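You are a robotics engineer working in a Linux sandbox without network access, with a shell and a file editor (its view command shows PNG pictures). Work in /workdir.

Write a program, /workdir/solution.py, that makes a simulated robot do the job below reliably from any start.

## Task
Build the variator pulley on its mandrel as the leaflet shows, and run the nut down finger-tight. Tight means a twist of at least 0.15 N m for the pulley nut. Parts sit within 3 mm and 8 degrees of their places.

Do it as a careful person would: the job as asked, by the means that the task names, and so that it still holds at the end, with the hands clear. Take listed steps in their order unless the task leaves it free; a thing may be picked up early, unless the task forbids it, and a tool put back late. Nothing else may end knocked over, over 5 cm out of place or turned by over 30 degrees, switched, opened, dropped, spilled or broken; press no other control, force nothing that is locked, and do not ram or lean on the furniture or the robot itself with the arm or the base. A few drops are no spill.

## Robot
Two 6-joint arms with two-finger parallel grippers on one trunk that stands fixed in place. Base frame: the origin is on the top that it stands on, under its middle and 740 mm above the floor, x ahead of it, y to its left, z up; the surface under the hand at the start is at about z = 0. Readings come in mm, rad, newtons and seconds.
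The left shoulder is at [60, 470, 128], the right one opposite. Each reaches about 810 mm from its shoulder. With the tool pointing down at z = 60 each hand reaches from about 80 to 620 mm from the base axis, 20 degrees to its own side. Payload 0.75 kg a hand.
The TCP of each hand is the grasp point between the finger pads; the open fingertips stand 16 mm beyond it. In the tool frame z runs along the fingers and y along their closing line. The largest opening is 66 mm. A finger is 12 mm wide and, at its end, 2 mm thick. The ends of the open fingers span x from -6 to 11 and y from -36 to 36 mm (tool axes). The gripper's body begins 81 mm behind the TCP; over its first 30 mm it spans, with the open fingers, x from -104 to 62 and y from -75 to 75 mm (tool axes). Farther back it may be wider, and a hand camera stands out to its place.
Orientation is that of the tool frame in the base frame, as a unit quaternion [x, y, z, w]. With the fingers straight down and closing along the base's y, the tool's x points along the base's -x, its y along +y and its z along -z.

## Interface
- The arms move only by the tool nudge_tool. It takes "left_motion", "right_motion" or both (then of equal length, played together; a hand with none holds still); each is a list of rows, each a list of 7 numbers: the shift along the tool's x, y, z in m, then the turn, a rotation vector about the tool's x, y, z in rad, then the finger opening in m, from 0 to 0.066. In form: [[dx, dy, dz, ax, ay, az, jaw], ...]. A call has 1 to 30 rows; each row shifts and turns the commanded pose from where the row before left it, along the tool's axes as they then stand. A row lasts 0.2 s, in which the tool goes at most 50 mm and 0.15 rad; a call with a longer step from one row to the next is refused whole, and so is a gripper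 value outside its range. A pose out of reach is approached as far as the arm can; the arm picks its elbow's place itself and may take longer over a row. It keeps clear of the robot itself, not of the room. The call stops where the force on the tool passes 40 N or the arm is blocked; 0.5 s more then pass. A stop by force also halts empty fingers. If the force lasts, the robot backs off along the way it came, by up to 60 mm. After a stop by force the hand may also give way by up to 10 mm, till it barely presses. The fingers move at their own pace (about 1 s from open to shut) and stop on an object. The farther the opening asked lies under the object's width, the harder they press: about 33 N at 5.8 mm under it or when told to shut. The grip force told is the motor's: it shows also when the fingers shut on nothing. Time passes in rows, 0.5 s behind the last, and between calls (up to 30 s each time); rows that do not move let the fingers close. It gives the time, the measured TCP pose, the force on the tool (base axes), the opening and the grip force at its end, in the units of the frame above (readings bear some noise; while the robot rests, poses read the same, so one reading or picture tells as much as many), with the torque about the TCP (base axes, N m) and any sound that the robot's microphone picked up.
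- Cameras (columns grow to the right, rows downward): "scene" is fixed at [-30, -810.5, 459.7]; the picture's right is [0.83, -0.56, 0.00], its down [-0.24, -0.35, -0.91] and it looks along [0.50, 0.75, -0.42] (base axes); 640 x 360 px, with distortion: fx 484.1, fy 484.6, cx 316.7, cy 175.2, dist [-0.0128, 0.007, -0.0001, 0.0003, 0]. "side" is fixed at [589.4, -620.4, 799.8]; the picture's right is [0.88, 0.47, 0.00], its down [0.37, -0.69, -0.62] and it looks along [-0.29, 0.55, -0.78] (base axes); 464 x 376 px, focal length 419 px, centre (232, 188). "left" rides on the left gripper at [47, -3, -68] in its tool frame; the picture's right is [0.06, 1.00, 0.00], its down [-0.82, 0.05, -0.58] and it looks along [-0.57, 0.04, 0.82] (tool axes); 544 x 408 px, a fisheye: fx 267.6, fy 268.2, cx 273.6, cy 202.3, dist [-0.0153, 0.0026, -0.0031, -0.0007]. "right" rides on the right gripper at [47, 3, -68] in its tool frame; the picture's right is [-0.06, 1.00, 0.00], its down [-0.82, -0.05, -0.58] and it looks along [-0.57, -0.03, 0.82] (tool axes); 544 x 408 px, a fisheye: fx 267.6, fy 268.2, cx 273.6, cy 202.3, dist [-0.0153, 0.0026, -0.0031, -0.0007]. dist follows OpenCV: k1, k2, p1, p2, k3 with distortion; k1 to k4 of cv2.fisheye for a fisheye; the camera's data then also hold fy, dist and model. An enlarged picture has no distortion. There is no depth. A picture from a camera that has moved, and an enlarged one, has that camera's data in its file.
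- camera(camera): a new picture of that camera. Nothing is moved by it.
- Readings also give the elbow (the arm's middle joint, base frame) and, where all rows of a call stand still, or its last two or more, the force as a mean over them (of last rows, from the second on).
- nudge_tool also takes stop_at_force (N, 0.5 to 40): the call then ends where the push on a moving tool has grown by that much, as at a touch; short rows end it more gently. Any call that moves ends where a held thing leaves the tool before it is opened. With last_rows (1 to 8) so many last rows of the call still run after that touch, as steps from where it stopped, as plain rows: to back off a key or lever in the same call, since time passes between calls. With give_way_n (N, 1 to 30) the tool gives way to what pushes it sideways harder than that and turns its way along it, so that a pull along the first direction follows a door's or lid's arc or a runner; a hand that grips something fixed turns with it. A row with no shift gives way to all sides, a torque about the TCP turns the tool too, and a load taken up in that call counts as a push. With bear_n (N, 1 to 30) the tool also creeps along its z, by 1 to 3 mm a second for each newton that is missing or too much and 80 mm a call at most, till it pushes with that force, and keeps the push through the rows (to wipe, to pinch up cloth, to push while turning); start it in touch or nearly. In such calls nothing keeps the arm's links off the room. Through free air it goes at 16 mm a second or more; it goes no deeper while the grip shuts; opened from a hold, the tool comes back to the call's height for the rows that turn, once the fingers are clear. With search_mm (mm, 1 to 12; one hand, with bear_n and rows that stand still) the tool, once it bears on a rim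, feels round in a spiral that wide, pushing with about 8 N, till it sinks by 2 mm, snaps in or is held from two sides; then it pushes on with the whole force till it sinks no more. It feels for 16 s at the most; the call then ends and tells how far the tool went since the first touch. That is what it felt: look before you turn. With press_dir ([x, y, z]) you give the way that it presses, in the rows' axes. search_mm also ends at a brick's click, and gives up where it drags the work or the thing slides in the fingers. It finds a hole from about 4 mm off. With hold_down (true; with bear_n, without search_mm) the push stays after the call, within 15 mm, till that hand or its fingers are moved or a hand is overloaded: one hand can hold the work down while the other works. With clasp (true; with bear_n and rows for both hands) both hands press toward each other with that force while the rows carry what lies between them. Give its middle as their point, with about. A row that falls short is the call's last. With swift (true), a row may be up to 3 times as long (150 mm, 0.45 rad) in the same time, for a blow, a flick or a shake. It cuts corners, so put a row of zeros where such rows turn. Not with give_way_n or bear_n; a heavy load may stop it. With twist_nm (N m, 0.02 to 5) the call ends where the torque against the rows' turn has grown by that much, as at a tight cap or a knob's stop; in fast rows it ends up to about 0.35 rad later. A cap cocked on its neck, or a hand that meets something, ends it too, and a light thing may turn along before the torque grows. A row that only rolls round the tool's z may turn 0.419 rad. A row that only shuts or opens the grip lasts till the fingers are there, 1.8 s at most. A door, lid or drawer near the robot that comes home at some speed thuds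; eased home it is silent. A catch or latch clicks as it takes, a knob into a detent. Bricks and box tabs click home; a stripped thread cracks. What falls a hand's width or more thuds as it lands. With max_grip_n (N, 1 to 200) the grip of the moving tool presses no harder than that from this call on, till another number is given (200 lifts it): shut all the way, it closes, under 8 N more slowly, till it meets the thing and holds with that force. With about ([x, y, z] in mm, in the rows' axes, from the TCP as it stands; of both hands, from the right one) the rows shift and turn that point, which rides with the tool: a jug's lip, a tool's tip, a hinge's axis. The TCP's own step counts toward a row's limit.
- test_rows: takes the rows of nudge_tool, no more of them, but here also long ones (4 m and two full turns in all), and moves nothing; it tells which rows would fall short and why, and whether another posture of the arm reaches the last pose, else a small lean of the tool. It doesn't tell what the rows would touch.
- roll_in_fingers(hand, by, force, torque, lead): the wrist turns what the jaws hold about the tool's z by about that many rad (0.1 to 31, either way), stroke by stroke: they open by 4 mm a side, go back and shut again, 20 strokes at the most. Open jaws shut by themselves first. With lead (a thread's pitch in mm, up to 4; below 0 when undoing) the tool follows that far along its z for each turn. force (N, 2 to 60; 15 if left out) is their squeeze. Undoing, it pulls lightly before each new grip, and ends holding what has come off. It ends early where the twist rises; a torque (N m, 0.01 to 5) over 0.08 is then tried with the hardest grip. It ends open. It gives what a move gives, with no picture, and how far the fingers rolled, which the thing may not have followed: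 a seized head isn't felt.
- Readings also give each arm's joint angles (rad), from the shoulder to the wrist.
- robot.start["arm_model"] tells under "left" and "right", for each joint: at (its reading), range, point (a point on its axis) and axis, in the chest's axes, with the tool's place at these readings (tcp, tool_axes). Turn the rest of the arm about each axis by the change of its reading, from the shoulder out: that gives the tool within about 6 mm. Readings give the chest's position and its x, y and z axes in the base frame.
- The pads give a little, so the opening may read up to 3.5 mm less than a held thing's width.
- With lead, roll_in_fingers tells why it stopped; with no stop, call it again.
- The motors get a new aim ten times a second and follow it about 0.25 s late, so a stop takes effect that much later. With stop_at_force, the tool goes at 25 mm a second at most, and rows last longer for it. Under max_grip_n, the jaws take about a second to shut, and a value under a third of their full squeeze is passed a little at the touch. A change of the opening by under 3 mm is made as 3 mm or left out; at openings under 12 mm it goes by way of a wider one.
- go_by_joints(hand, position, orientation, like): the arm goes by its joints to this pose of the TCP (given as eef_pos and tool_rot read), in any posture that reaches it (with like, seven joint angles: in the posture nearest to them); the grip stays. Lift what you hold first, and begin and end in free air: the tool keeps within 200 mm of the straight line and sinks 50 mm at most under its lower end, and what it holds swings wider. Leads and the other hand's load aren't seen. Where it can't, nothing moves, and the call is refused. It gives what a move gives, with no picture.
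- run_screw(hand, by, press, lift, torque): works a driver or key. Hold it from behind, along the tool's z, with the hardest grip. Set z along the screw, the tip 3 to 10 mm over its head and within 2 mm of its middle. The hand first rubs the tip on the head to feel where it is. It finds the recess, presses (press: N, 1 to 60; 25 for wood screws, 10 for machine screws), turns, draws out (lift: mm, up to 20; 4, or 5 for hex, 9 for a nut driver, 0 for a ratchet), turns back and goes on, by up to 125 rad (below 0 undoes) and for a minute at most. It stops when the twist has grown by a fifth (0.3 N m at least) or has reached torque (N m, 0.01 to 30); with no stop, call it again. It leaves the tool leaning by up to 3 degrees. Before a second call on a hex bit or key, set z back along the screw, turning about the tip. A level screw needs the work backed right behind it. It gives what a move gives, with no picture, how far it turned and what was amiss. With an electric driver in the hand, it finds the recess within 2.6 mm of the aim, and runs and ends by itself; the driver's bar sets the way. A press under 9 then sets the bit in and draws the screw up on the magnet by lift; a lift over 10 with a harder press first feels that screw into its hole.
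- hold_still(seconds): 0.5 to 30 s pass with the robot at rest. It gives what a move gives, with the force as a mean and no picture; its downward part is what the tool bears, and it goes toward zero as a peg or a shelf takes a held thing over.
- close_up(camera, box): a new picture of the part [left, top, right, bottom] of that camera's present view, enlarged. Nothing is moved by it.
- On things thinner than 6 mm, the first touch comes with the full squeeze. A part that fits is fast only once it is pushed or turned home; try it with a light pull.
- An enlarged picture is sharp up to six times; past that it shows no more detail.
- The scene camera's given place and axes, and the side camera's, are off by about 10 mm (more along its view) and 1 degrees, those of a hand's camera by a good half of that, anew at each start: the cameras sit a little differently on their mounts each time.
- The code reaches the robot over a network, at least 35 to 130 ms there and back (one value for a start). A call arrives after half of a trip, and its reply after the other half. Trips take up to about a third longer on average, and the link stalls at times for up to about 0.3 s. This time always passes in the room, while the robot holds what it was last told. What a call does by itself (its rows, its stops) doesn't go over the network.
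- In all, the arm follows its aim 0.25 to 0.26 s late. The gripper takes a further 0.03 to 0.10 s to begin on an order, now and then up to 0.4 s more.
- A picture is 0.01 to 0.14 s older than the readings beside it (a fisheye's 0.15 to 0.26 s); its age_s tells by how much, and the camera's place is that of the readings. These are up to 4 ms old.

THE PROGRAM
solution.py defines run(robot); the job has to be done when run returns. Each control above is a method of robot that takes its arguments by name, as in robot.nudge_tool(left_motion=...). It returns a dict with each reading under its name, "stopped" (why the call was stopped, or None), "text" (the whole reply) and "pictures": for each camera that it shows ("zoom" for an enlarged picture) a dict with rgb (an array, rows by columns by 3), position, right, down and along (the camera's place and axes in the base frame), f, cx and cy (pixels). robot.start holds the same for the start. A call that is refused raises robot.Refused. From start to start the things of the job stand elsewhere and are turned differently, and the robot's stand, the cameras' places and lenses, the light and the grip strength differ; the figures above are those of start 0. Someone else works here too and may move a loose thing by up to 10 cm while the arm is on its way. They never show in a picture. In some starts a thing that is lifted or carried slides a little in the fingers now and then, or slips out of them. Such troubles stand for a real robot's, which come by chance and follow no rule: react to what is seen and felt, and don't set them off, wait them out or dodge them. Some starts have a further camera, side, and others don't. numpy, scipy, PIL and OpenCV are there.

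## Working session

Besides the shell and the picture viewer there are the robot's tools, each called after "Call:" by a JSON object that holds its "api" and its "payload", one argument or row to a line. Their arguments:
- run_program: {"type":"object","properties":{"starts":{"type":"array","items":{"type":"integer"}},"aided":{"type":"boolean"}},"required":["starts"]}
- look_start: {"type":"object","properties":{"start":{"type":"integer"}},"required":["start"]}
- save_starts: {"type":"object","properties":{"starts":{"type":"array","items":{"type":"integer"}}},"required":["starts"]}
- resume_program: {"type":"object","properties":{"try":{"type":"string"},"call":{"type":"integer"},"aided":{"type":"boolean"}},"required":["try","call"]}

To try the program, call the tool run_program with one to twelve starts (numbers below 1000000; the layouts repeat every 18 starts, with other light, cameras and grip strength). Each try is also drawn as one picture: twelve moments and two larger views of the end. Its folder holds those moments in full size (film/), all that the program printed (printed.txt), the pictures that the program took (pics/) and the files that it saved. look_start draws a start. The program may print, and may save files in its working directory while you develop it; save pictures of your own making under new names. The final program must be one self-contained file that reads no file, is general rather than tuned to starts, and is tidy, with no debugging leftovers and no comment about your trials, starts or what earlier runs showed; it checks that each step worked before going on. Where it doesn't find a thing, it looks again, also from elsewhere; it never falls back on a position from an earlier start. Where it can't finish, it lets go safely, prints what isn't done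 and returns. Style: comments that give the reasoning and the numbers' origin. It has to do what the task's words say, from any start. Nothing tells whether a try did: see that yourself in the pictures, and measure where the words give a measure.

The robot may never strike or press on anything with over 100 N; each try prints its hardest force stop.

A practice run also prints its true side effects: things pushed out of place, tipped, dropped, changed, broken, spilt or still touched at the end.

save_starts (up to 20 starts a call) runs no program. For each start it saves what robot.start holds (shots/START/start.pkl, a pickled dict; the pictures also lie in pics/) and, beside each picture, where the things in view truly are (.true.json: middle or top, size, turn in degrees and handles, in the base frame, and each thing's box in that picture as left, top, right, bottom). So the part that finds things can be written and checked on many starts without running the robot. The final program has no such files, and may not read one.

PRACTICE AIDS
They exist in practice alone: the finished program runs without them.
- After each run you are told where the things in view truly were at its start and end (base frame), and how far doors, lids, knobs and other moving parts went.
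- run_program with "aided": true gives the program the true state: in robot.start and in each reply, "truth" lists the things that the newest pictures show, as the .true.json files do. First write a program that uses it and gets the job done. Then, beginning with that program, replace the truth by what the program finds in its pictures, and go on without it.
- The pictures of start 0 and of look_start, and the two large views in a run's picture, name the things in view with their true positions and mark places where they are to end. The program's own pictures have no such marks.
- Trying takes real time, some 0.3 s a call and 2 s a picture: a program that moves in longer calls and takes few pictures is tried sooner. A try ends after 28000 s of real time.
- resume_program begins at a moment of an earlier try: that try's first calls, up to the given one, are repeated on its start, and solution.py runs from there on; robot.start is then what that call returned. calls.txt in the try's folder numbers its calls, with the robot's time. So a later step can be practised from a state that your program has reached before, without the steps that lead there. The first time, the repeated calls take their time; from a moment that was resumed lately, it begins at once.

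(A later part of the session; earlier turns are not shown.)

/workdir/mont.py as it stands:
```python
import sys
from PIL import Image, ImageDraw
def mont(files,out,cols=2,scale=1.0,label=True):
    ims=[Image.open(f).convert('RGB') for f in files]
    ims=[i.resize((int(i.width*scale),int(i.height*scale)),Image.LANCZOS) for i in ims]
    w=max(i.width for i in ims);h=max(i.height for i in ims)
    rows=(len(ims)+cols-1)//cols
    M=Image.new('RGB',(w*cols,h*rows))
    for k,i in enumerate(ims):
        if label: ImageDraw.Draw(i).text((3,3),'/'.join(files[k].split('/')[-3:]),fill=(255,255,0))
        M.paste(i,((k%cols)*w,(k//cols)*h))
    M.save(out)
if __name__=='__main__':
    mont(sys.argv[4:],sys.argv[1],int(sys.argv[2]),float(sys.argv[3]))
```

Call:
{"api": "run_program", "payload": {
  "starts": [4014,4016,4017,4019,4021,4022,4023,4024,4026,4027,4029,4031]
}}

```text
start 4014: the program ran to its end; ended at 1305 s after 690 calls; force stops 0; side effects: none; picture: runs/059_start4014/film.png
truly, at the start (base frame, mm): steel bush middle [361.0, 151.0, 17.0], turned 87.0 degrees; sliding pulley face middle [159.0, 35.0, 19.0], turned 27.0 degrees; ramp plate middle [429.0, 235.0, 5.0], turned 24.0 degrees; roller weight middle [291.0, -270.0, 17.0], turned -90.0 degrees; roller weight middle [291.0, -315.0, 17.0], turned -91.0 degrees; roller weight middle [291.0, -360.0, 17.0], turned -90.0 degrees; roller weight middle [329.0, -270.0, 17.0], turned -90.0 degrees; roller weight middle [329.0, -315.0, 17.0], turned -90.0 degrees; roller weight middle [329.0, -360.0, 17.0], turned -90.0 degrees; slide guide middle [330.0, -139.0, 20.0], turned 106.0 degrees; slide guide middle [439.0, -263.0, 18.0], turned 93.0 degrees; slide guide middle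 [309.0, -392.0, 18.0], turned 153.0 degrees; thick washer middle [417.0, -394.0, 18.0], turned -90.0 degrees; pulley nut middle [217.0, -189.0, 7.0], turned -30.0 degrees; leaflet middle [623.0, -153.0, 133.0], turned -88.0 degrees
truly, at the end (base frame, mm): steel bush middle [390.0, -110.0, 61.0], turned 56.0 degrees; sliding pulley face middle [390.0, -110.0, 63.0], turned 2.0 degrees; ramp plate middle [390.0, -110.0, 82.0], turned 1.0 degrees; roller weight middle [404.0, -132.0, 67.0], turned -58.0 degrees; roller weight middle [402.0, -87.0, 67.0], turned -118.0 degrees; roller weight middle [364.0, -111.0, 67.0], turned -178.0 degrees; roller weight middle [416.0, -108.0, 67.0], turned -178.0 degrees; roller weight middle [377.0, -88.0, 67.0], turned -58.0 degrees; roller weight middle [378.0, -133.0, 67.0], turned -117.0 degrees; slide guide middle [358.0, -93.0, 80.0], turned 152.0 degrees; slide guide middle [421.0, -90.0, 80.0], turned 32.0 degrees; slide guide middle [391.0, -147.0, 80.0], turned -88.0 degrees; thick washer middle [390.0, -110.0, 89.0], turned -56.0 degrees; pulley nut middle [390.0, -110.0, 97.0], turned -108.0 degrees
nut: the fingers missed it
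The pulley is built, and the nut is down and tight with about 0.29 N m.

start 4016: the program ran to its end; ended at 1241 s after 643 calls; force stops 0; side effects: none; picture: runs/059_start4016/film.png
truly, at the start (base frame, mm): steel bush middle [361.0, 169.0, 17.0], turned 111.0 degrees; sliding pulley face middle [195.0, 172.0, 19.0], turned -125.0 degrees; ramp plate middle [367.0, 467.0, 5.0], turned -171.0 degrees; roller weight middle [291.0, -120.0, 17.0], turned -90.0 degrees; roller weight middle [291.0, -165.0, 17.0], turned -90.0 degrees; roller weight middle [291.0, -210.0, 17.0], turned -90.0 degrees; roller weight middle [329.0, -120.0, 17.0], turned -90.0 degrees; roller weight middle [329.0, -165.0, 17.0], turned -90.0 degrees; roller weight middle [329.0, -210.0, 17.0], turned -96.0 degrees; slide guide middle [473.0, -39.0, 10.0], turned 177.0 degrees; slide guide middle [209.0, -155.0, 10.0], turned -106.0 degrees; slide guide middle [282.0, 52.0, 10.0], turned -154.0 degrees; thick washer middle [417.0, -244.0, 18.0], turned -90.0 degrees; pulley nut middle [243.0, 360.0, 7.0], turned -114.0 degrees; leaflet middle [608.0, 72.0, 133.0], turned -89.0 degrees
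truly, at the end (base frame, mm): steel bush middle [390.0, 40.0, 61.0], turned 73.0 degrees; sliding pulley face middle [390.0, 40.0, 63.0], turned -122.0 degrees; ramp plate middle [390.0, 40.0, 82.0], turned 117.0 degrees; roller weight middle [403.0, 17.0, 67.0], turned -62.0 degrees; roller weight middle [404.0, 62.0, 67.0], turned -122.0 degrees; roller weight middle [364.0, 40.0, 67.0], turned 178.0 degrees; roller weight middle [416.0, 39.0, 67.0], turned -2.0 degrees; roller weight middle [378.0, 63.0, 67.0], turned -62.0 degrees; roller weight middle [376.0, 18.0, 67.0], turned -122.0 degrees; slide guide middle [359.0, 59.0, 80.0], turned 148.0 degrees; slide guide middle [389.0, 3.0, 80.0], turned -92.0 degrees; slide guide middle [422.0, 57.0, 80.0], turned 28.0 degrees; thick washer middle [391.0, 40.0, 89.0], turned -50.0 degrees; pulley nut middle [390.0, 40.0, 97.0], turned -124.0 degrees
The pulley is built, and the nut is down and tight with about 0.28 N m.

start 4017: the program ran to its end; ended at 1412 s after 713 calls; force stops 0; side effects: none; picture: runs/059_start4017/film.png
truly, at the start (base frame, mm): steel bush middle [248.0, 340.0, 17.0], turned -147.0 degrees; sliding pulley face middle [212.0, 101.0, 19.0], turned 6.0 degrees; ramp plate middle [496.0, 344.0, 5.0], turned -135.0 degrees; roller weight middle [291.0, -170.0, 17.0], turned -90.0 degrees; roller weight middle [291.0, -215.0, 17.0], turned -90.0 degrees; roller weight middle [292.0, -260.0, 17.0], turned -92.0 degrees; roller weight middle [329.0, -170.0, 17.0], turned -90.0 degrees; roller weight middle [329.0, -215.0, 17.0], turned -90.0 degrees; roller weight middle [329.0, -260.0, 17.0], turned -90.0 degrees; slide guide middle [122.0, -200.0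, 10.0], turned -93.0 degrees; slide guide middle [494.0, -238.0, 10.0], turned -108.0 degrees; slide guide middle [469.0, -87.0, 10.0], turned 171.0 degrees; thick washer middle [417.0, -294.0, 18.0], turned -90.0 degrees; pulley nut middle [460.0, 120.0, 7.0], turned -140.0 degrees; leaflet middle [601.0, 6.0, 133.0], turned -92.0 degrees
truly, at the end (base frame, mm): steel bush middle [390.0, -10.0, 61.0], turned -165.0 degrees; sliding pulley face middle [390.0, -10.0, 63.0], turned 0.0 degrees; ramp plate middle [390.0, -10.0, 82.0], turned -122.0 degrees; roller weight middle [404.0, -33.0, 67.0], turned -60.0 degrees; roller weight middle [404.0, 12.0, 67.0], turned -120.0 degrees; roller weight middle [378.0, 13.0, 67.0], turned 120.0 degrees; roller weight middle [416.0, -10.0, 67.0], turned 0.0 degrees; roller weight middle [365.0, -10.0, 67.0], turned 0.0 degrees; roller weight middle [378.0, -33.0, 67.0], turned -120.0 degrees; slide guide middle [423.0, 8.0, 80.0], turned 30.0 degrees; slide guide middle [390.0, -47.0, 80.0], turned -91.0 degrees; slide guide middle [359.0, 9.0, 80.0], turned 150.0 degrees; thick washer middle [390.0, -10.0, 89.0], turned -53.0 degrees; pulley nut middle [390.0, -10.0, 97.0], turned -110.0 degrees
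The pulley is built, and the nut is down and tight with about 0.32 N m.

start 4019: the program ran to its end; ended at 1273 s after 669 calls; force stops 0; side effects: none; picture: runs/059_start4019/film.png
truly, at the start (base frame, mm): steel bush middle [164.0, -11.0, 17.0], turned -43.0 degrees; sliding pulley face middle [201.0, 183.0, 19.0], turned 79.0 degrees; ramp plate middle [435.0, 355.0, 5.0], turned 119.0 degrees; roller weight middle [241.0, -120.0, 17.0], turned -90.0 degrees; roller weight middle [241.0, -165.0, 17.0], turned -90.0 degrees; roller weight middle [241.0, -210.0, 17.0], turned -90.0 degrees; roller weight middle [279.0, -120.0, 17.0], turned -90.0 degrees; roller weight middle [279.0, -165.0, 17.0], turned -90.0 degrees; roller weight middle [279.0, -210.0, 17.0], turned -90.0 degrees; slide guide middle [406.0, 205.0, 10.0], turned -109.0 degrees; slide guide middle [513.0, -269.0, 10.0], turned 111.0 degrees; slide guide middle [367.0, 178.0, 10.0], turned 55.0 degrees; thick washer middle [367.0, -244.0, 18.0], turned -90.0 degrees; pulley nut middle [201.0, 45.0, 7.0], turned 65.0 degrees; leaflet middle [584.0, 40.0, 133.0], turned -90.0 degrees
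truly, at the end (base frame, mm): steel bush middle [340.0, 40.0, 61.0], turned 12.0 degrees; sliding pulley face middle [340.0, 40.0, 63.0], turned 120.0 degrees; ramp plate middle [340.0, 40.0, 82.0], turned 119.0 degrees; roller weight middle [366.0, 40.0, 67.0], turned 0.0 degrees; slide guide middle [340.0, 3.0, 80.0], turned -90.0 degrees; slide guide middle [308.0, 58.0, 80.0], turned 150.0 degrees; slide guide middle [372.0, 58.0, 80.0], turned 30.0 degrees; thick washer middle [340.0, 40.0, 89.0], turned -62.0 degrees; pulley nut middle [340.0, 40.0, 97.0], turned 72.0 degrees
The pulley is built, and the nut is down and tight with about 0.31 N m.

start 4021: the program ran to its end; ended at 1505 s after 796 calls; force stops 0; side effects: none; picture: runs/059_start4021/film.png
truly, at the start (base frame, mm): steel bush middle [332.0, 207.0, 17.0], turned -57.0 degrees; sliding pulley face middle [208.0, 309.0, 19.0], turned 175.0 degrees; ramp plate middle [377.0, 472.0, 5.0], turned 92.0 degrees; roller weight middle [141.0, -70.0, 17.0], turned -90.0 degrees; roller weight middle [141.0, -115.0, 17.0], turned -90.0 degrees; roller weight middle [141.0, -160.0, 17.0], turned -90.0 degrees; roller weight middle [179.0, -70.0, 17.0], turned -90.0 degrees; roller weight middle [179.0, -115.0, 17.0], turned -90.0 degrees; roller weight middle [179.0, -160.0, 17.0], turned -90.0 degrees; slide guide middle [106.0, 79.0, 10.0], turned 28.0 degrees; slide guide middle [346.0, -212.0, 10.0], turned 96.0 degrees; slide guide middle [-45.0, -60.0, 10.0], turned 108.0 degrees; thick washer middle [267.0, -194.0, 18.0], turned -90.0 degrees; pulley nut middle [327.0, -40.0, 7.0], turned -60.0 degrees; leaflet middle [471.0, 30.0, 133.0], turned -89.0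 degrees
truly, at the end (base frame, mm): steel bush middle [240.0, 90.0, 61.0], turned -50.0 degrees; sliding pulley face middle [240.0, 90.0, 63.0], turned 122.0 degrees; ramp plate middle [240.0, 90.0, 82.0], turned 1.0 degrees; roller weight middle [226.0, 112.0, 67.0], turned -58.0 degrees; roller weight middle [228.0, 67.0, 67.0], turned -118.0 degrees; roller weight middle [214.0, 90.0, 67.0], turned -178.0 degrees; roller weight middle [254.0, 68.0, 67.0], turned -58.0 degrees; roller weight middle [252.0, 113.0, 67.0], turned -118.0 degrees; roller weight middle [266.0, 91.0, 67.0], turned 2.0 degrees; slide guide middle [271.0, 109.0, 80.0], turned 32.0 degrees; slide guide middle [241.0, 53.0, 80.0], turned -88.0 degrees; slide guide middle [207.0, 107.0, 80.0], turned 151.0 degrees; thick washer middle [241.0, 90.0, 89.0], turned -51.0 degrees; pulley nut middle [240.0, 90.0, 97.0], turned -104.0 degrees
The pulley is built, and the nut is down and tight with about 0.29 N m.

start 4022: the program ran to its end; ended at 1248 s after 680 calls; force stops 0; side effects: none; picture: runs/059_start4022/film.png
truly, at the start (base frame, mm): steel bush middle [179.0, 185.0, 17.0], turned 17.0 degrees; sliding pulley face middle [231.0, 80.0, 19.0], turned 115.0 degrees; ramp plate middle [386.0, 239.0, 5.0], turned -132.0 degrees; roller weight middle [191.0, -270.0, 17.0], turned -90.0 degrees; roller weight middle [191.0, -315.0, 17.0], turned -90.0 degrees; roller weight middle [191.0, -360.0, 17.0], turned -90.0 degrees; roller weight middle [229.0, -270.0, 17.0], turned -90.0 degrees; roller weight middle [229.0, -315.0, 17.0], turned -90.0 degrees; roller weight middle [229.0, -360.0, 17.0], turned -90.0 degrees; slide guide middle [356.0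, 63.0, 10.0], turned 114.0 degrees; slide guide middle [206.0, -35.0, 10.0], turned -58.0 degrees; slide guide middle [296.0, -199.0, 10.0], turned -26.0 degrees; thick washer middle [317.0, -394.0, 18.0], turned -90.0 degrees; pulley nut middle [174.0, -99.0, 7.0], turned -86.0 degrees; leaflet middle [493.0, -75.0, 133.0], turned -89.0 degrees
truly, at the end (base frame, mm): steel bush middle [290.0, -110.0, 61.0], turned 14.0 degrees; sliding pulley face middle [289.0, -110.0, 63.0], turned 120.0 degrees; ramp plate middle [290.0, -110.0, 82.0], turned -121.0 degrees; roller weight middle [302.0, -132.0, 67.0], turned -60.0 degrees; roller weight middle [315.0, -110.0, 67.0], turned -180.0 degrees; roller weight middle [263.0, -109.0, 67.0], turned 180.0 degrees; roller weight middle [302.0, -87.0, 67.0], turned -120.0 degrees; roller weight middle [277.0, -87.0, 67.0], turned 120.0 degrees; roller weight middle [276.0, -132.0, 67.0], turned -120.0 degrees; slide guide middle [258.0, -91.0, 80.0], turned 150.0 degrees; slide guide middle [289.0, -147.0, 80.0], turned -91.0 degrees; slide guide middle [322.0, -92.0, 80.0], turned 30.0 degrees; thick washer middle [290.0, -109.0, 89.0], turned -61.0 degrees; pulley nut middle [290.0, -110.0, 97.0], turned -167.0 degrees
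The pulley is built, and the nut is down and tight with about 0.28 N m.

start 4023: the program ran to its end; ended at 1448 s after 799 calls; force stops 0; side effects: none; picture: runs/059_start4023/film.png
truly, at the start (base frame, mm): steel bush middle [291.0, 364.0, 17.0], turned -120.0 degrees; sliding pulley face middle [253.0, 140.0, 19.0], turned 79.0 degrees; ramp plate middle [432.0, 345.0, 5.0], turned 18.0 degrees; roller weight middle [291.0, -120.0, 17.0], turned -90.0 degrees; roller weight middle [296.0, -165.0, 17.0], turned -89.0 degrees; roller weight middle [295.0, -210.0, 17.0], turned -90.0 degrees; roller weight middle [329.0, -120.0, 17.0], turned -90.0 degrees; roller weight middle [329.0, -165.0, 17.0], turned -90.0 degrees; roller weight middle [329.0, -210.0, 17.0], turned -90.0 degrees; slide guide middle [466.0, -152.0, 10.0], turned 33.0 degrees; slide guide middle [421.0, 139.0, 6.0], turned 83.0 degrees; slide guide middle [283.0, 51.0, 10.0], turned -62.0 degrees; thick washer middle [410.0, -186.0, 13.0], turned -89.0 degrees; pulley nut middle [481.0, -59.0, 7.0], turned 53.0 degrees; leaflet middle [627.0, 2.0, 133.0], turned -91.0 degrees
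truly, at the end (base frame, mm): steel bush middle [390.0, 40.0, 61.0], turned -173.0 degrees; sliding pulley face middle [390.0, 40.0, 63.0], turned 120.0 degrees; ramp plate middle [390.0, 40.0, 82.0], turned -1.0 degrees; roller weight middle [402.0, 17.0, 67.0], turned -60.0 degrees; roller weight middle [403.0, 62.0, 67.0], turned -120.0 degrees; roller weight middle [364.0, 39.0, 67.0], turned 0.0 degrees; roller weight middle [416.0, 40.0, 67.0], turned 0.0 degrees; roller weight middle [377.0, 63.0, 67.0], turned -60.0 degrees; roller weight middle [376.0, 18.0, 67.0], turned -120.0 degrees; slide guide middle [422.0, 58.0, 80.0], turned 29.0 degrees; slide guide middle [358.0, 58.0, 80.0], turned 150.0 degrees; slide guide middle [389.0, 3.0, 80.0], turned -90.0 degrees; thick washer middle [390.0, 40.0, 89.0], turned -138.0 degrees; pulley nut middle [390.0, 40.0, 97.0], turned 70.0 degrees
The pulley is built, and the nut is down and tight with about 0.32 N m.

start 4024: the program ran to its end; ended at 1412 s after 754 calls; force stops 0; side effects: none; picture: runs/059_start4024/film.png
truly, at the start (base frame, mm): steel bush middle [141.0, 44.0, 17.0], turned -116.0 degrees; sliding pulley face middle [211.0, 287.0, 19.0], turned 23.0 degrees; ramp plate middle [224.0, 496.0, 5.0], turned 143.0 degrees; roller weight middle [143.0, -70.0, 17.0], turned -89.0 degrees; roller weight middle [141.0, -115.0, 17.0], turned -90.0 degrees; roller weight middle [141.0, -160.0, 17.0], turned -90.0 degrees; roller weight middle [179.0, -70.0, 17.0], turned -90.0 degrees; roller weight middle [179.0, -115.0, 17.0], turned -90.0 degrees; roller weight middle [179.0, -160.0, 17.0], turned -90.0 degrees; slide guide middle [295.0, -290.0, 10.0],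 turned 61.0 degrees; slide guide middle [109.0, 5.0, 10.0], turned -174.0 degrees; slide guide middle [336.0, 130.0, 10.0], turned 162.0 degrees; thick washer middle [271.0, -171.0, 10.0], turned -97.0 degrees; pulley nut middle [330.0, -36.0, 7.0], turned 128.0 degrees; leaflet middle [484.0, 90.0, 133.0], turned -90.0 degrees
truly, at the end (base frame, mm): steel bush middle [240.0, 90.0, 61.0], turned -160.0 degrees; sliding pulley face middle [240.0, 90.0, 63.0], turned 3.0 degrees; ramp plate middle [240.0, 90.0, 82.0], turned 121.0 degrees; roller weight middle [228.0, 67.0, 67.0], turned -117.0 degrees; roller weight middle [214.0, 89.0, 67.0], turned 3.0 degrees; roller weight middle [266.0, 91.0, 67.0], turned 3.0 degrees; roller weight middle [254.0, 68.0, 67.0], turned -57.0 degrees; roller weight middle [252.0, 113.0, 67.0], turned -117.0 degrees; roller weight middle [227.0, 112.0, 67.0], turned -57.0 degrees; slide guide middle [271.0, 110.0, 80.0], turned 31.0 degrees; slide guide middle [208.0, 107.0, 80.0], turned 152.0 degrees; slide guide middle [241.0, 53.0, 80.0], turned -88.0 degrees; thick washer middle [240.0, 90.0, 89.0], turned -104.0 degrees; pulley nut middle [240.0, 90.0, 97.0], turned 72.0 degrees
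The pulley is built, and the nut is down and tight with about 0.29 N m.

start 4026: the program ran to its end; ended at 1404 s after 760 calls; force stops 0; side effects: none; picture: runs/059_start4026/film.png
truly, at the start (base frame, mm): steel bush middle [45.0, 324.0, 17.0], turned 5.0 degrees; sliding pulley face middle [169.0, 254.0, 19.0], turned 74.0 degrees; ramp plate middle [344.0, 382.0, 5.0], turned 153.0 degrees; roller weight middle [191.0, -120.0, 17.0], turned -90.0 degrees; roller weight middle [192.0, -165.0, 17.0], turned -87.0 degrees; roller weight middle [199.0, -210.0, 17.0], turned -93.0 degrees; roller weight middle [223.0, -120.0, 17.0], turned -88.0 degrees; roller weight middle [229.0, -165.0, 17.0], turned -90.0 degrees; roller weight middle [229.0, -210.0, 17.0], turned -90.0 degrees; slide guide middle [130.0, 70.0, 10.0], turned 46.0 degrees; slide guide middle [367.0, 57.0, 6.0], turned 118.0 degrees; slide guide middle [378.0, -58.0, 10.0], turned -128.0 degrees; thick washer middle [316.0, -244.0, 18.0], turned -89.0 degrees; pulley nut middle [309.0, 228.0, 7.0], turned 124.0 degrees; leaflet middle [504.0, -53.0, 133.0], turned -90.0 degrees
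truly, at the end (base frame, mm): steel bush middle [290.0, 40.0, 61.0], turned -105.0 degrees; sliding pulley face middle [290.0, 41.0, 63.0], turned 119.0 degrees; ramp plate middle [290.0, 40.0, 82.0], turned 118.0 degrees; roller weight middle [315.0, 40.0, 67.0], turned -1.0 degrees; roller weight middle [277.0, 18.0, 67.0], turned -121.0 degrees; roller weight middle [277.0, 64.0, 67.0], turned -61.0 degrees; roller weight middle [302.0, 18.0, 67.0], turned -61.0 degrees; roller weight middle [304.0, 62.0, 67.0], turned -121.0 degrees; roller weight middle [264.0, 41.0, 67.0], turned -1.0 degrees; slide guide middle [322.0, 58.0, 80.0], turned 28.0 degrees; slide guide middle [259.0, 60.0, 80.0], turned 148.0 degrees; slide guide middle [288.0, 3.0, 80.0], turned -92.0 degrees; thick washer middle [290.0, 40.0, 89.0], turned 8.0 degrees; pulley nut middle [290.0, 40.0, 97.0], turned 71.0 degrees
washer: it stuck 8 mm above its seat
washer: it cannot be made out in the fingers
The pulley is built, and the nut is down and tight with about 0.33 N m.

start 4027: the program ran to its end; ended at 1234 s after 663 calls; force stops 0; side effects: none; picture: runs/059_start4027/film.png
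truly, at the start (base frame, mm): steel bush middle [223.0, 274.0, 17.0], turned 21.0 degrees; sliding pulley face middle [124.0, 134.0, 19.0], turned 93.0 degrees; ramp plate middle [322.0, 274.0, 5.0], turned -42.0 degrees; roller weight middle [191.0, -220.0, 17.0], turned -90.0 degrees; roller weight middle [191.0, -265.0, 17.0], turned -90.0 degrees; roller weight middle [191.0, -310.0, 17.0], turned -90.0 degrees; roller weight middle [229.0, -220.0, 17.0], turned -90.0 degrees; roller weight middle [229.0, -265.0, 17.0], turned -90.0 degrees; roller weight middle [229.0, -310.0, 17.0], turned -90.0 degrees; slide guide middle [383.0, -166.0, 10.0], turned -148.0 degrees; slide guide middle [372.0, -239.0, 10.0], turned 110.0 degrees; slide guide middle [492.0, -277.0, 10.0], turned 58.0 degrees; thick washer middle [311.0, -277.0, 12.0], turned -101.0 degrees; pulley nut middle [80.0, -41.0, 7.0], turned 164.0 degrees; leaflet middle [527.0, -19.0, 133.0], turned -86.0 degrees
truly, at the end (base frame, mm): steel bush middle [290.0, -60.0, 61.0], turned 9.0 degrees; sliding pulley face middle [290.0, -60.0, 63.0], turned 120.0 degrees; ramp plate middle [290.0, -60.0, 82.0], turned -121.0 degrees; roller weight middle [303.0, -83.0, 67.0], turned -60.0 degrees; roller weight middle [316.0, -59.0, 67.0], turned -180.0 degrees; roller weight middle [278.0, -37.0, 67.0], turned -60.0 degrees; roller weight middle [303.0, -37.0, 67.0], turned -120.0 degrees; roller weight middle [264.0, -60.0, 67.0], turned -180.0 degrees; roller weight middle [277.0, -82.0, 67.0], turned -120.0 degrees; slide guide middle [322.0, -42.0, 80.0], turned 30.0 degrees; slide guide middle [290.0, -97.0, 80.0], turned -90.0 degrees; slide guide middle [258.0, -41.0, 80.0], turned 150.0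 degrees; thick washer middle [290.0, -60.0, 89.0], turned -151.0 degrees; pulley nut middle [290.0, -60.0, 97.0], turned -110.0 degrees
nut: something is in the way
The pulley is built, and the nut is down and tight with about 0.29 N m.

start 4029: the program ran to its end; ended at 1279 s after 706 calls; force stops 0; side effects: none; picture: runs/059_start4029/film.png
truly, at the start (base frame, mm): steel bush middle [126.0, 262.0, 17.0], turned 112.0 degrees; sliding pulley face middle [325.0, 406.0, 19.0], turned 169.0 degrees; ramp plate middle [474.0, 370.0, 5.0], turned 91.0 degrees; roller weight middle [241.0, -70.0, 17.0], turned -90.0 degrees; roller weight middle [241.0, -115.0, 17.0], turned -90.0 degrees; roller weight middle [241.0, -160.0, 17.0], turned -90.0 degrees; roller weight middle [271.0, -70.0, 17.0], turned -90.0 degrees; roller weight middle [279.0, -115.0, 17.0], turned -90.0 degrees; roller weight middle [279.0, -160.0, 17.0], turned -90.0 degrees; slide guide middle [180.0, 151.0, 10.0], turned 161.0 degrees; slide guide middle [476.0, -158.0, 10.0], turned -14.0 degrees; slide guide middle [396.0, -288.0, 10.0], turned -9.0 degrees; thick washer middle [364.0, -143.0, 14.0], turned -95.0 degrees; pulley nut middle [194.0, 59.0, 7.0], turned -111.0 degrees; leaflet middle [567.0, 92.0, 133.0], turned -90.0 degrees
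truly, at the end (base frame, mm): steel bush middle [340.0, 90.0, 61.0], turned 133.0 degrees; sliding pulley face middle [340.0, 90.0, 63.0], turned 118.0 degrees; ramp plate middle [340.0, 90.0, 82.0], turned 117.0 degrees; roller weight middle [353.0, 67.0, 67.0], turned -62.0 degrees; roller weight middle [354.0, 113.0, 67.0], turned -122.0 degrees; roller weight middle [314.0, 91.0, 67.0], turned -2.0 degrees; roller weight middle [366.0, 90.0, 67.0], turned 178.0 degrees; roller weight middle [328.0, 113.0, 67.0], turned -62.0 degrees; roller weight middle [327.0, 68.0, 67.0], turned -122.0 degrees; slide guide middle [339.0, 53.0, 80.0], turned -92.0 degrees; slide guide middle [309.0, 110.0, 80.0], turned 148.0 degrees; slide guide middle [373.0, 107.0, 80.0], turned 28.0 degrees; thick washer middle [340.0, 90.0, 89.0], turned -29.0 degrees; pulley nut middle [340.0, 90.0, 97.0], turned -110.0 degrees
The pulley is built, and the nut is down and tight with about 0.32 N m.

start 4031: the program ran to its end; ended at 1326 s after 684 calls; force stops 0; side effects: none; picture: runs/059_start4031/film.png
truly, at the start (base frame, mm): steel bush middle [186.0, -75.0, 17.0], turned 88.0 degrees; sliding pulley face middle [341.0, 120.0, 19.0], turned -106.0 degrees; ramp plate middle [141.0, 213.0, 5.0], turned -66.0 degrees; roller weight middle [191.0, -220.0, 17.0], turned -90.0 degrees; roller weight middle [191.0, -265.0, 17.0], turned -90.0 degrees; roller weight middle [191.0, -310.0, 17.0], turned -90.0 degrees; roller weight middle [229.0, -220.0, 17.0], turned -90.0 degrees; roller weight middle [229.0, -265.0, 17.0], turned -90.0 degrees; roller weight middle [229.0, -310.0, 17.0], turned -90.0 degrees; slide guide middle [137.0, -65.0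, 10.0], turned -20.0 degrees; slide guide middle [39.0, -115.0, 10.0], turned -6.0 degrees; slide guide middle [373.0, -357.0, 10.0], turned 138.0 degrees; thick washer middle [321.0, -296.0, 14.0], turned -107.0 degrees; pulley nut middle [303.0, 240.0, 7.0], turned 33.0 degrees
truly, at the end (base frame, mm): steel bush middle [290.0, -60.0, 61.0], turned 77.0 degrees; sliding pulley face middle [290.0, -60.0, 63.0], turned -120.0 degrees; ramp plate middle [290.0, -60.0, 82.0], turned -1.0 degrees; roller weight middle [303.0, -82.0, 67.0], turned -60.0 degrees; roller weight middle [316.0, -59.0, 67.0], turned -180.0 degrees; roller weight middle [276.0, -38.0, 67.0], turned -60.0 degrees; roller weight middle [302.0, -37.0, 67.0], turned -120.0 degrees; roller weight middle [276.0, -82.0, 67.0], turned -120.0 degrees; roller weight middle [264.0, -60.0, 67.0], turned -180.0 degrees; slide guide middle [322.0, -42.0, 80.0], turned 29.0 degrees; slide guide middle [258.0, -41.0, 80.0], turned 150.0 degrees; slide guide middle [290.0, -97.0, 80.0], turned -90.0 degrees; thick washer middle [290.0, -60.0, 89.0], turned -49.0 degrees; pulley nut middle [290.0, -60.0, 97.0], turned -49.0 degrees
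The pulley is built, and the nut is down and tight with about 0.34 N m.
```

```bash
cd /workdir; ls runs/059_start4019/ ; ls runs/059_start4019/pics | grep -c png; OMP_NUM_THREADS=1 python - <<'E'
import cv2,glob,numpy as np
fs=sorted(glob.glob('/workdir/runs/059_start4019/pics/*zoom*.png'))
red=[]
for f in fs:
    im=cv2.imread(f).astype(int); r=((im[...,2]>1.9*im[...,1])&(im[...,2]>90)).mean(); red.append(r)
print([(f.split('/')[-1][:4],round(r,3)) for f,r in zip(fs,red) if r>0.004])
E
```

```text
calls.txt
film
film.png
pics
printed.txt
solution.py
127
[('076_', np.float64(0.017)), ('086_', np.float64(0.098)), ('089_', np.float64(0.109)), ('091_', np.float64(0.11)), ('093_', np.float64(0.116)), ('095_', np.float64(0.093)), ('100_', np.float64(0.088)), ('175_', np.float64(0.017)), ('198_', np.float64(0.09)), ('205_', np.float64(0.121)), ('208_', np.float64(0.009)), ('210_', np.float64(0.077)), ('222_', np.float64(0.009)), ('225_', np.float64(0.099)), ('234_', np.float64(0.135)), ('238_', np.float64(0.024)), ('240_', np.float64(0.135)), ('255_', np.float64(0.013)), ('257_', np.float64(0.02)), ('260_', np.float64(0.086)), ('267_', np.float64(0.074)), ('271_', np.float64(0.04)), ('273_', np.float64(0.094)), ('285_', np.float64(0.034)), ('289_', np.float64(0.12)), ('297_', np.float64(0.118)), ('301_', np.float64(0.032)), ('303_', np.float64(0.167)), ('318_', np.float64(0.023)), ('322_', np.float64(0.064)), ('329_', np.float64(0.077)), ('331_', np.float64(0.039)), ('333_', np.float64(0.199)), ('344_', np.float64(0.031)), ('347_', np.float64(0.095)), ('355_', np.float64(0.117)), ('358_', np.float64(0.063)), ('360_', np.float64(0.268)), ('371_', np.float64(0.04)), ('387_', np.float64(0.037))]
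```

View /workdir/runs/059_start4021/film.png

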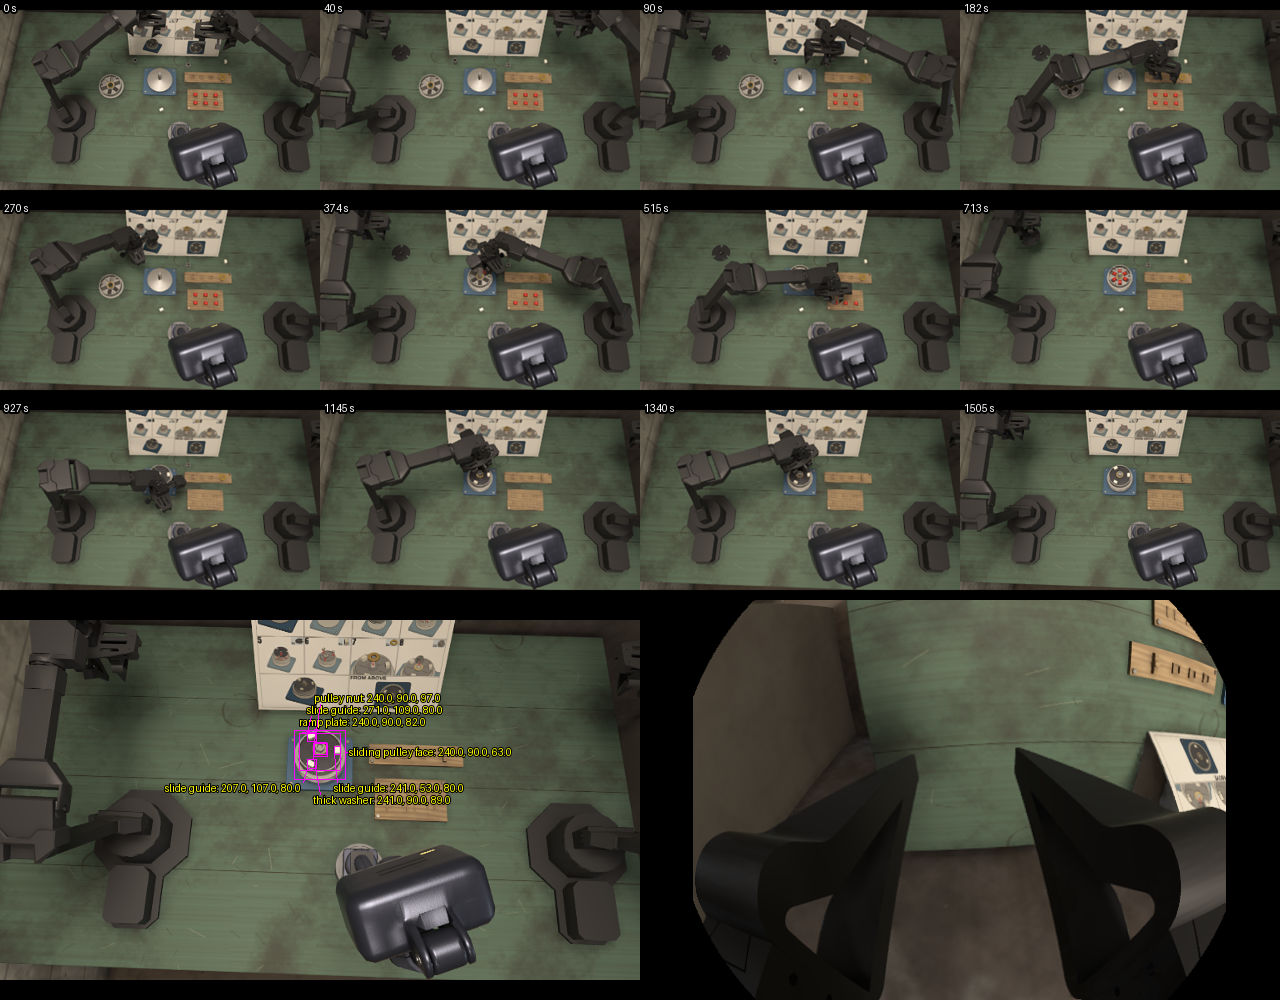

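```bash
cd /workdir && python mont.py /tmp/m.png 3 0.55 runs/059_start4019/pics/358_*zoom*.png runs/059_start4019/pics/371_*zoom*.png runs/059_start4019/pics/387_*zoom*.png; ls runs/059_start4019/pics | grep png | tail -3; cat runs/059_start4026/printed.txt; grep -c "thud\|crack" runs/059_*/calls.txt; head -3 runs/059_start4026/calls.txt | cut -c1-200
```

```text
684_zoom.png
696_zoom.png
708_zoom.png
washer: it stuck 8 mm above its seat
washer: it cannot be made out in the fingers
The pulley is built, and the nut is down and tight with about 0.33 N m.
runs/059_start4014/calls.txt:0
runs/059_start4016/calls.txt:0
runs/059_start4017/calls.txt:0
runs/059_start4019/calls.txt:0
runs/059_start4021/calls.txt:0
runs/059_start4022/calls.txt:0
runs/059_start4023/calls.txt:0
runs/059_start4024/calls.txt:0
runs/059_start4026/calls.txt:0
runs/059_start4027/calls.txt:0
runs/059_start4029/calls.txt:0
runs/059_start4031/calls.txt:0
1 0.8 s go_by_joints
2 1.6 s go_by_joints
3 5.7 s nudge_tool
```

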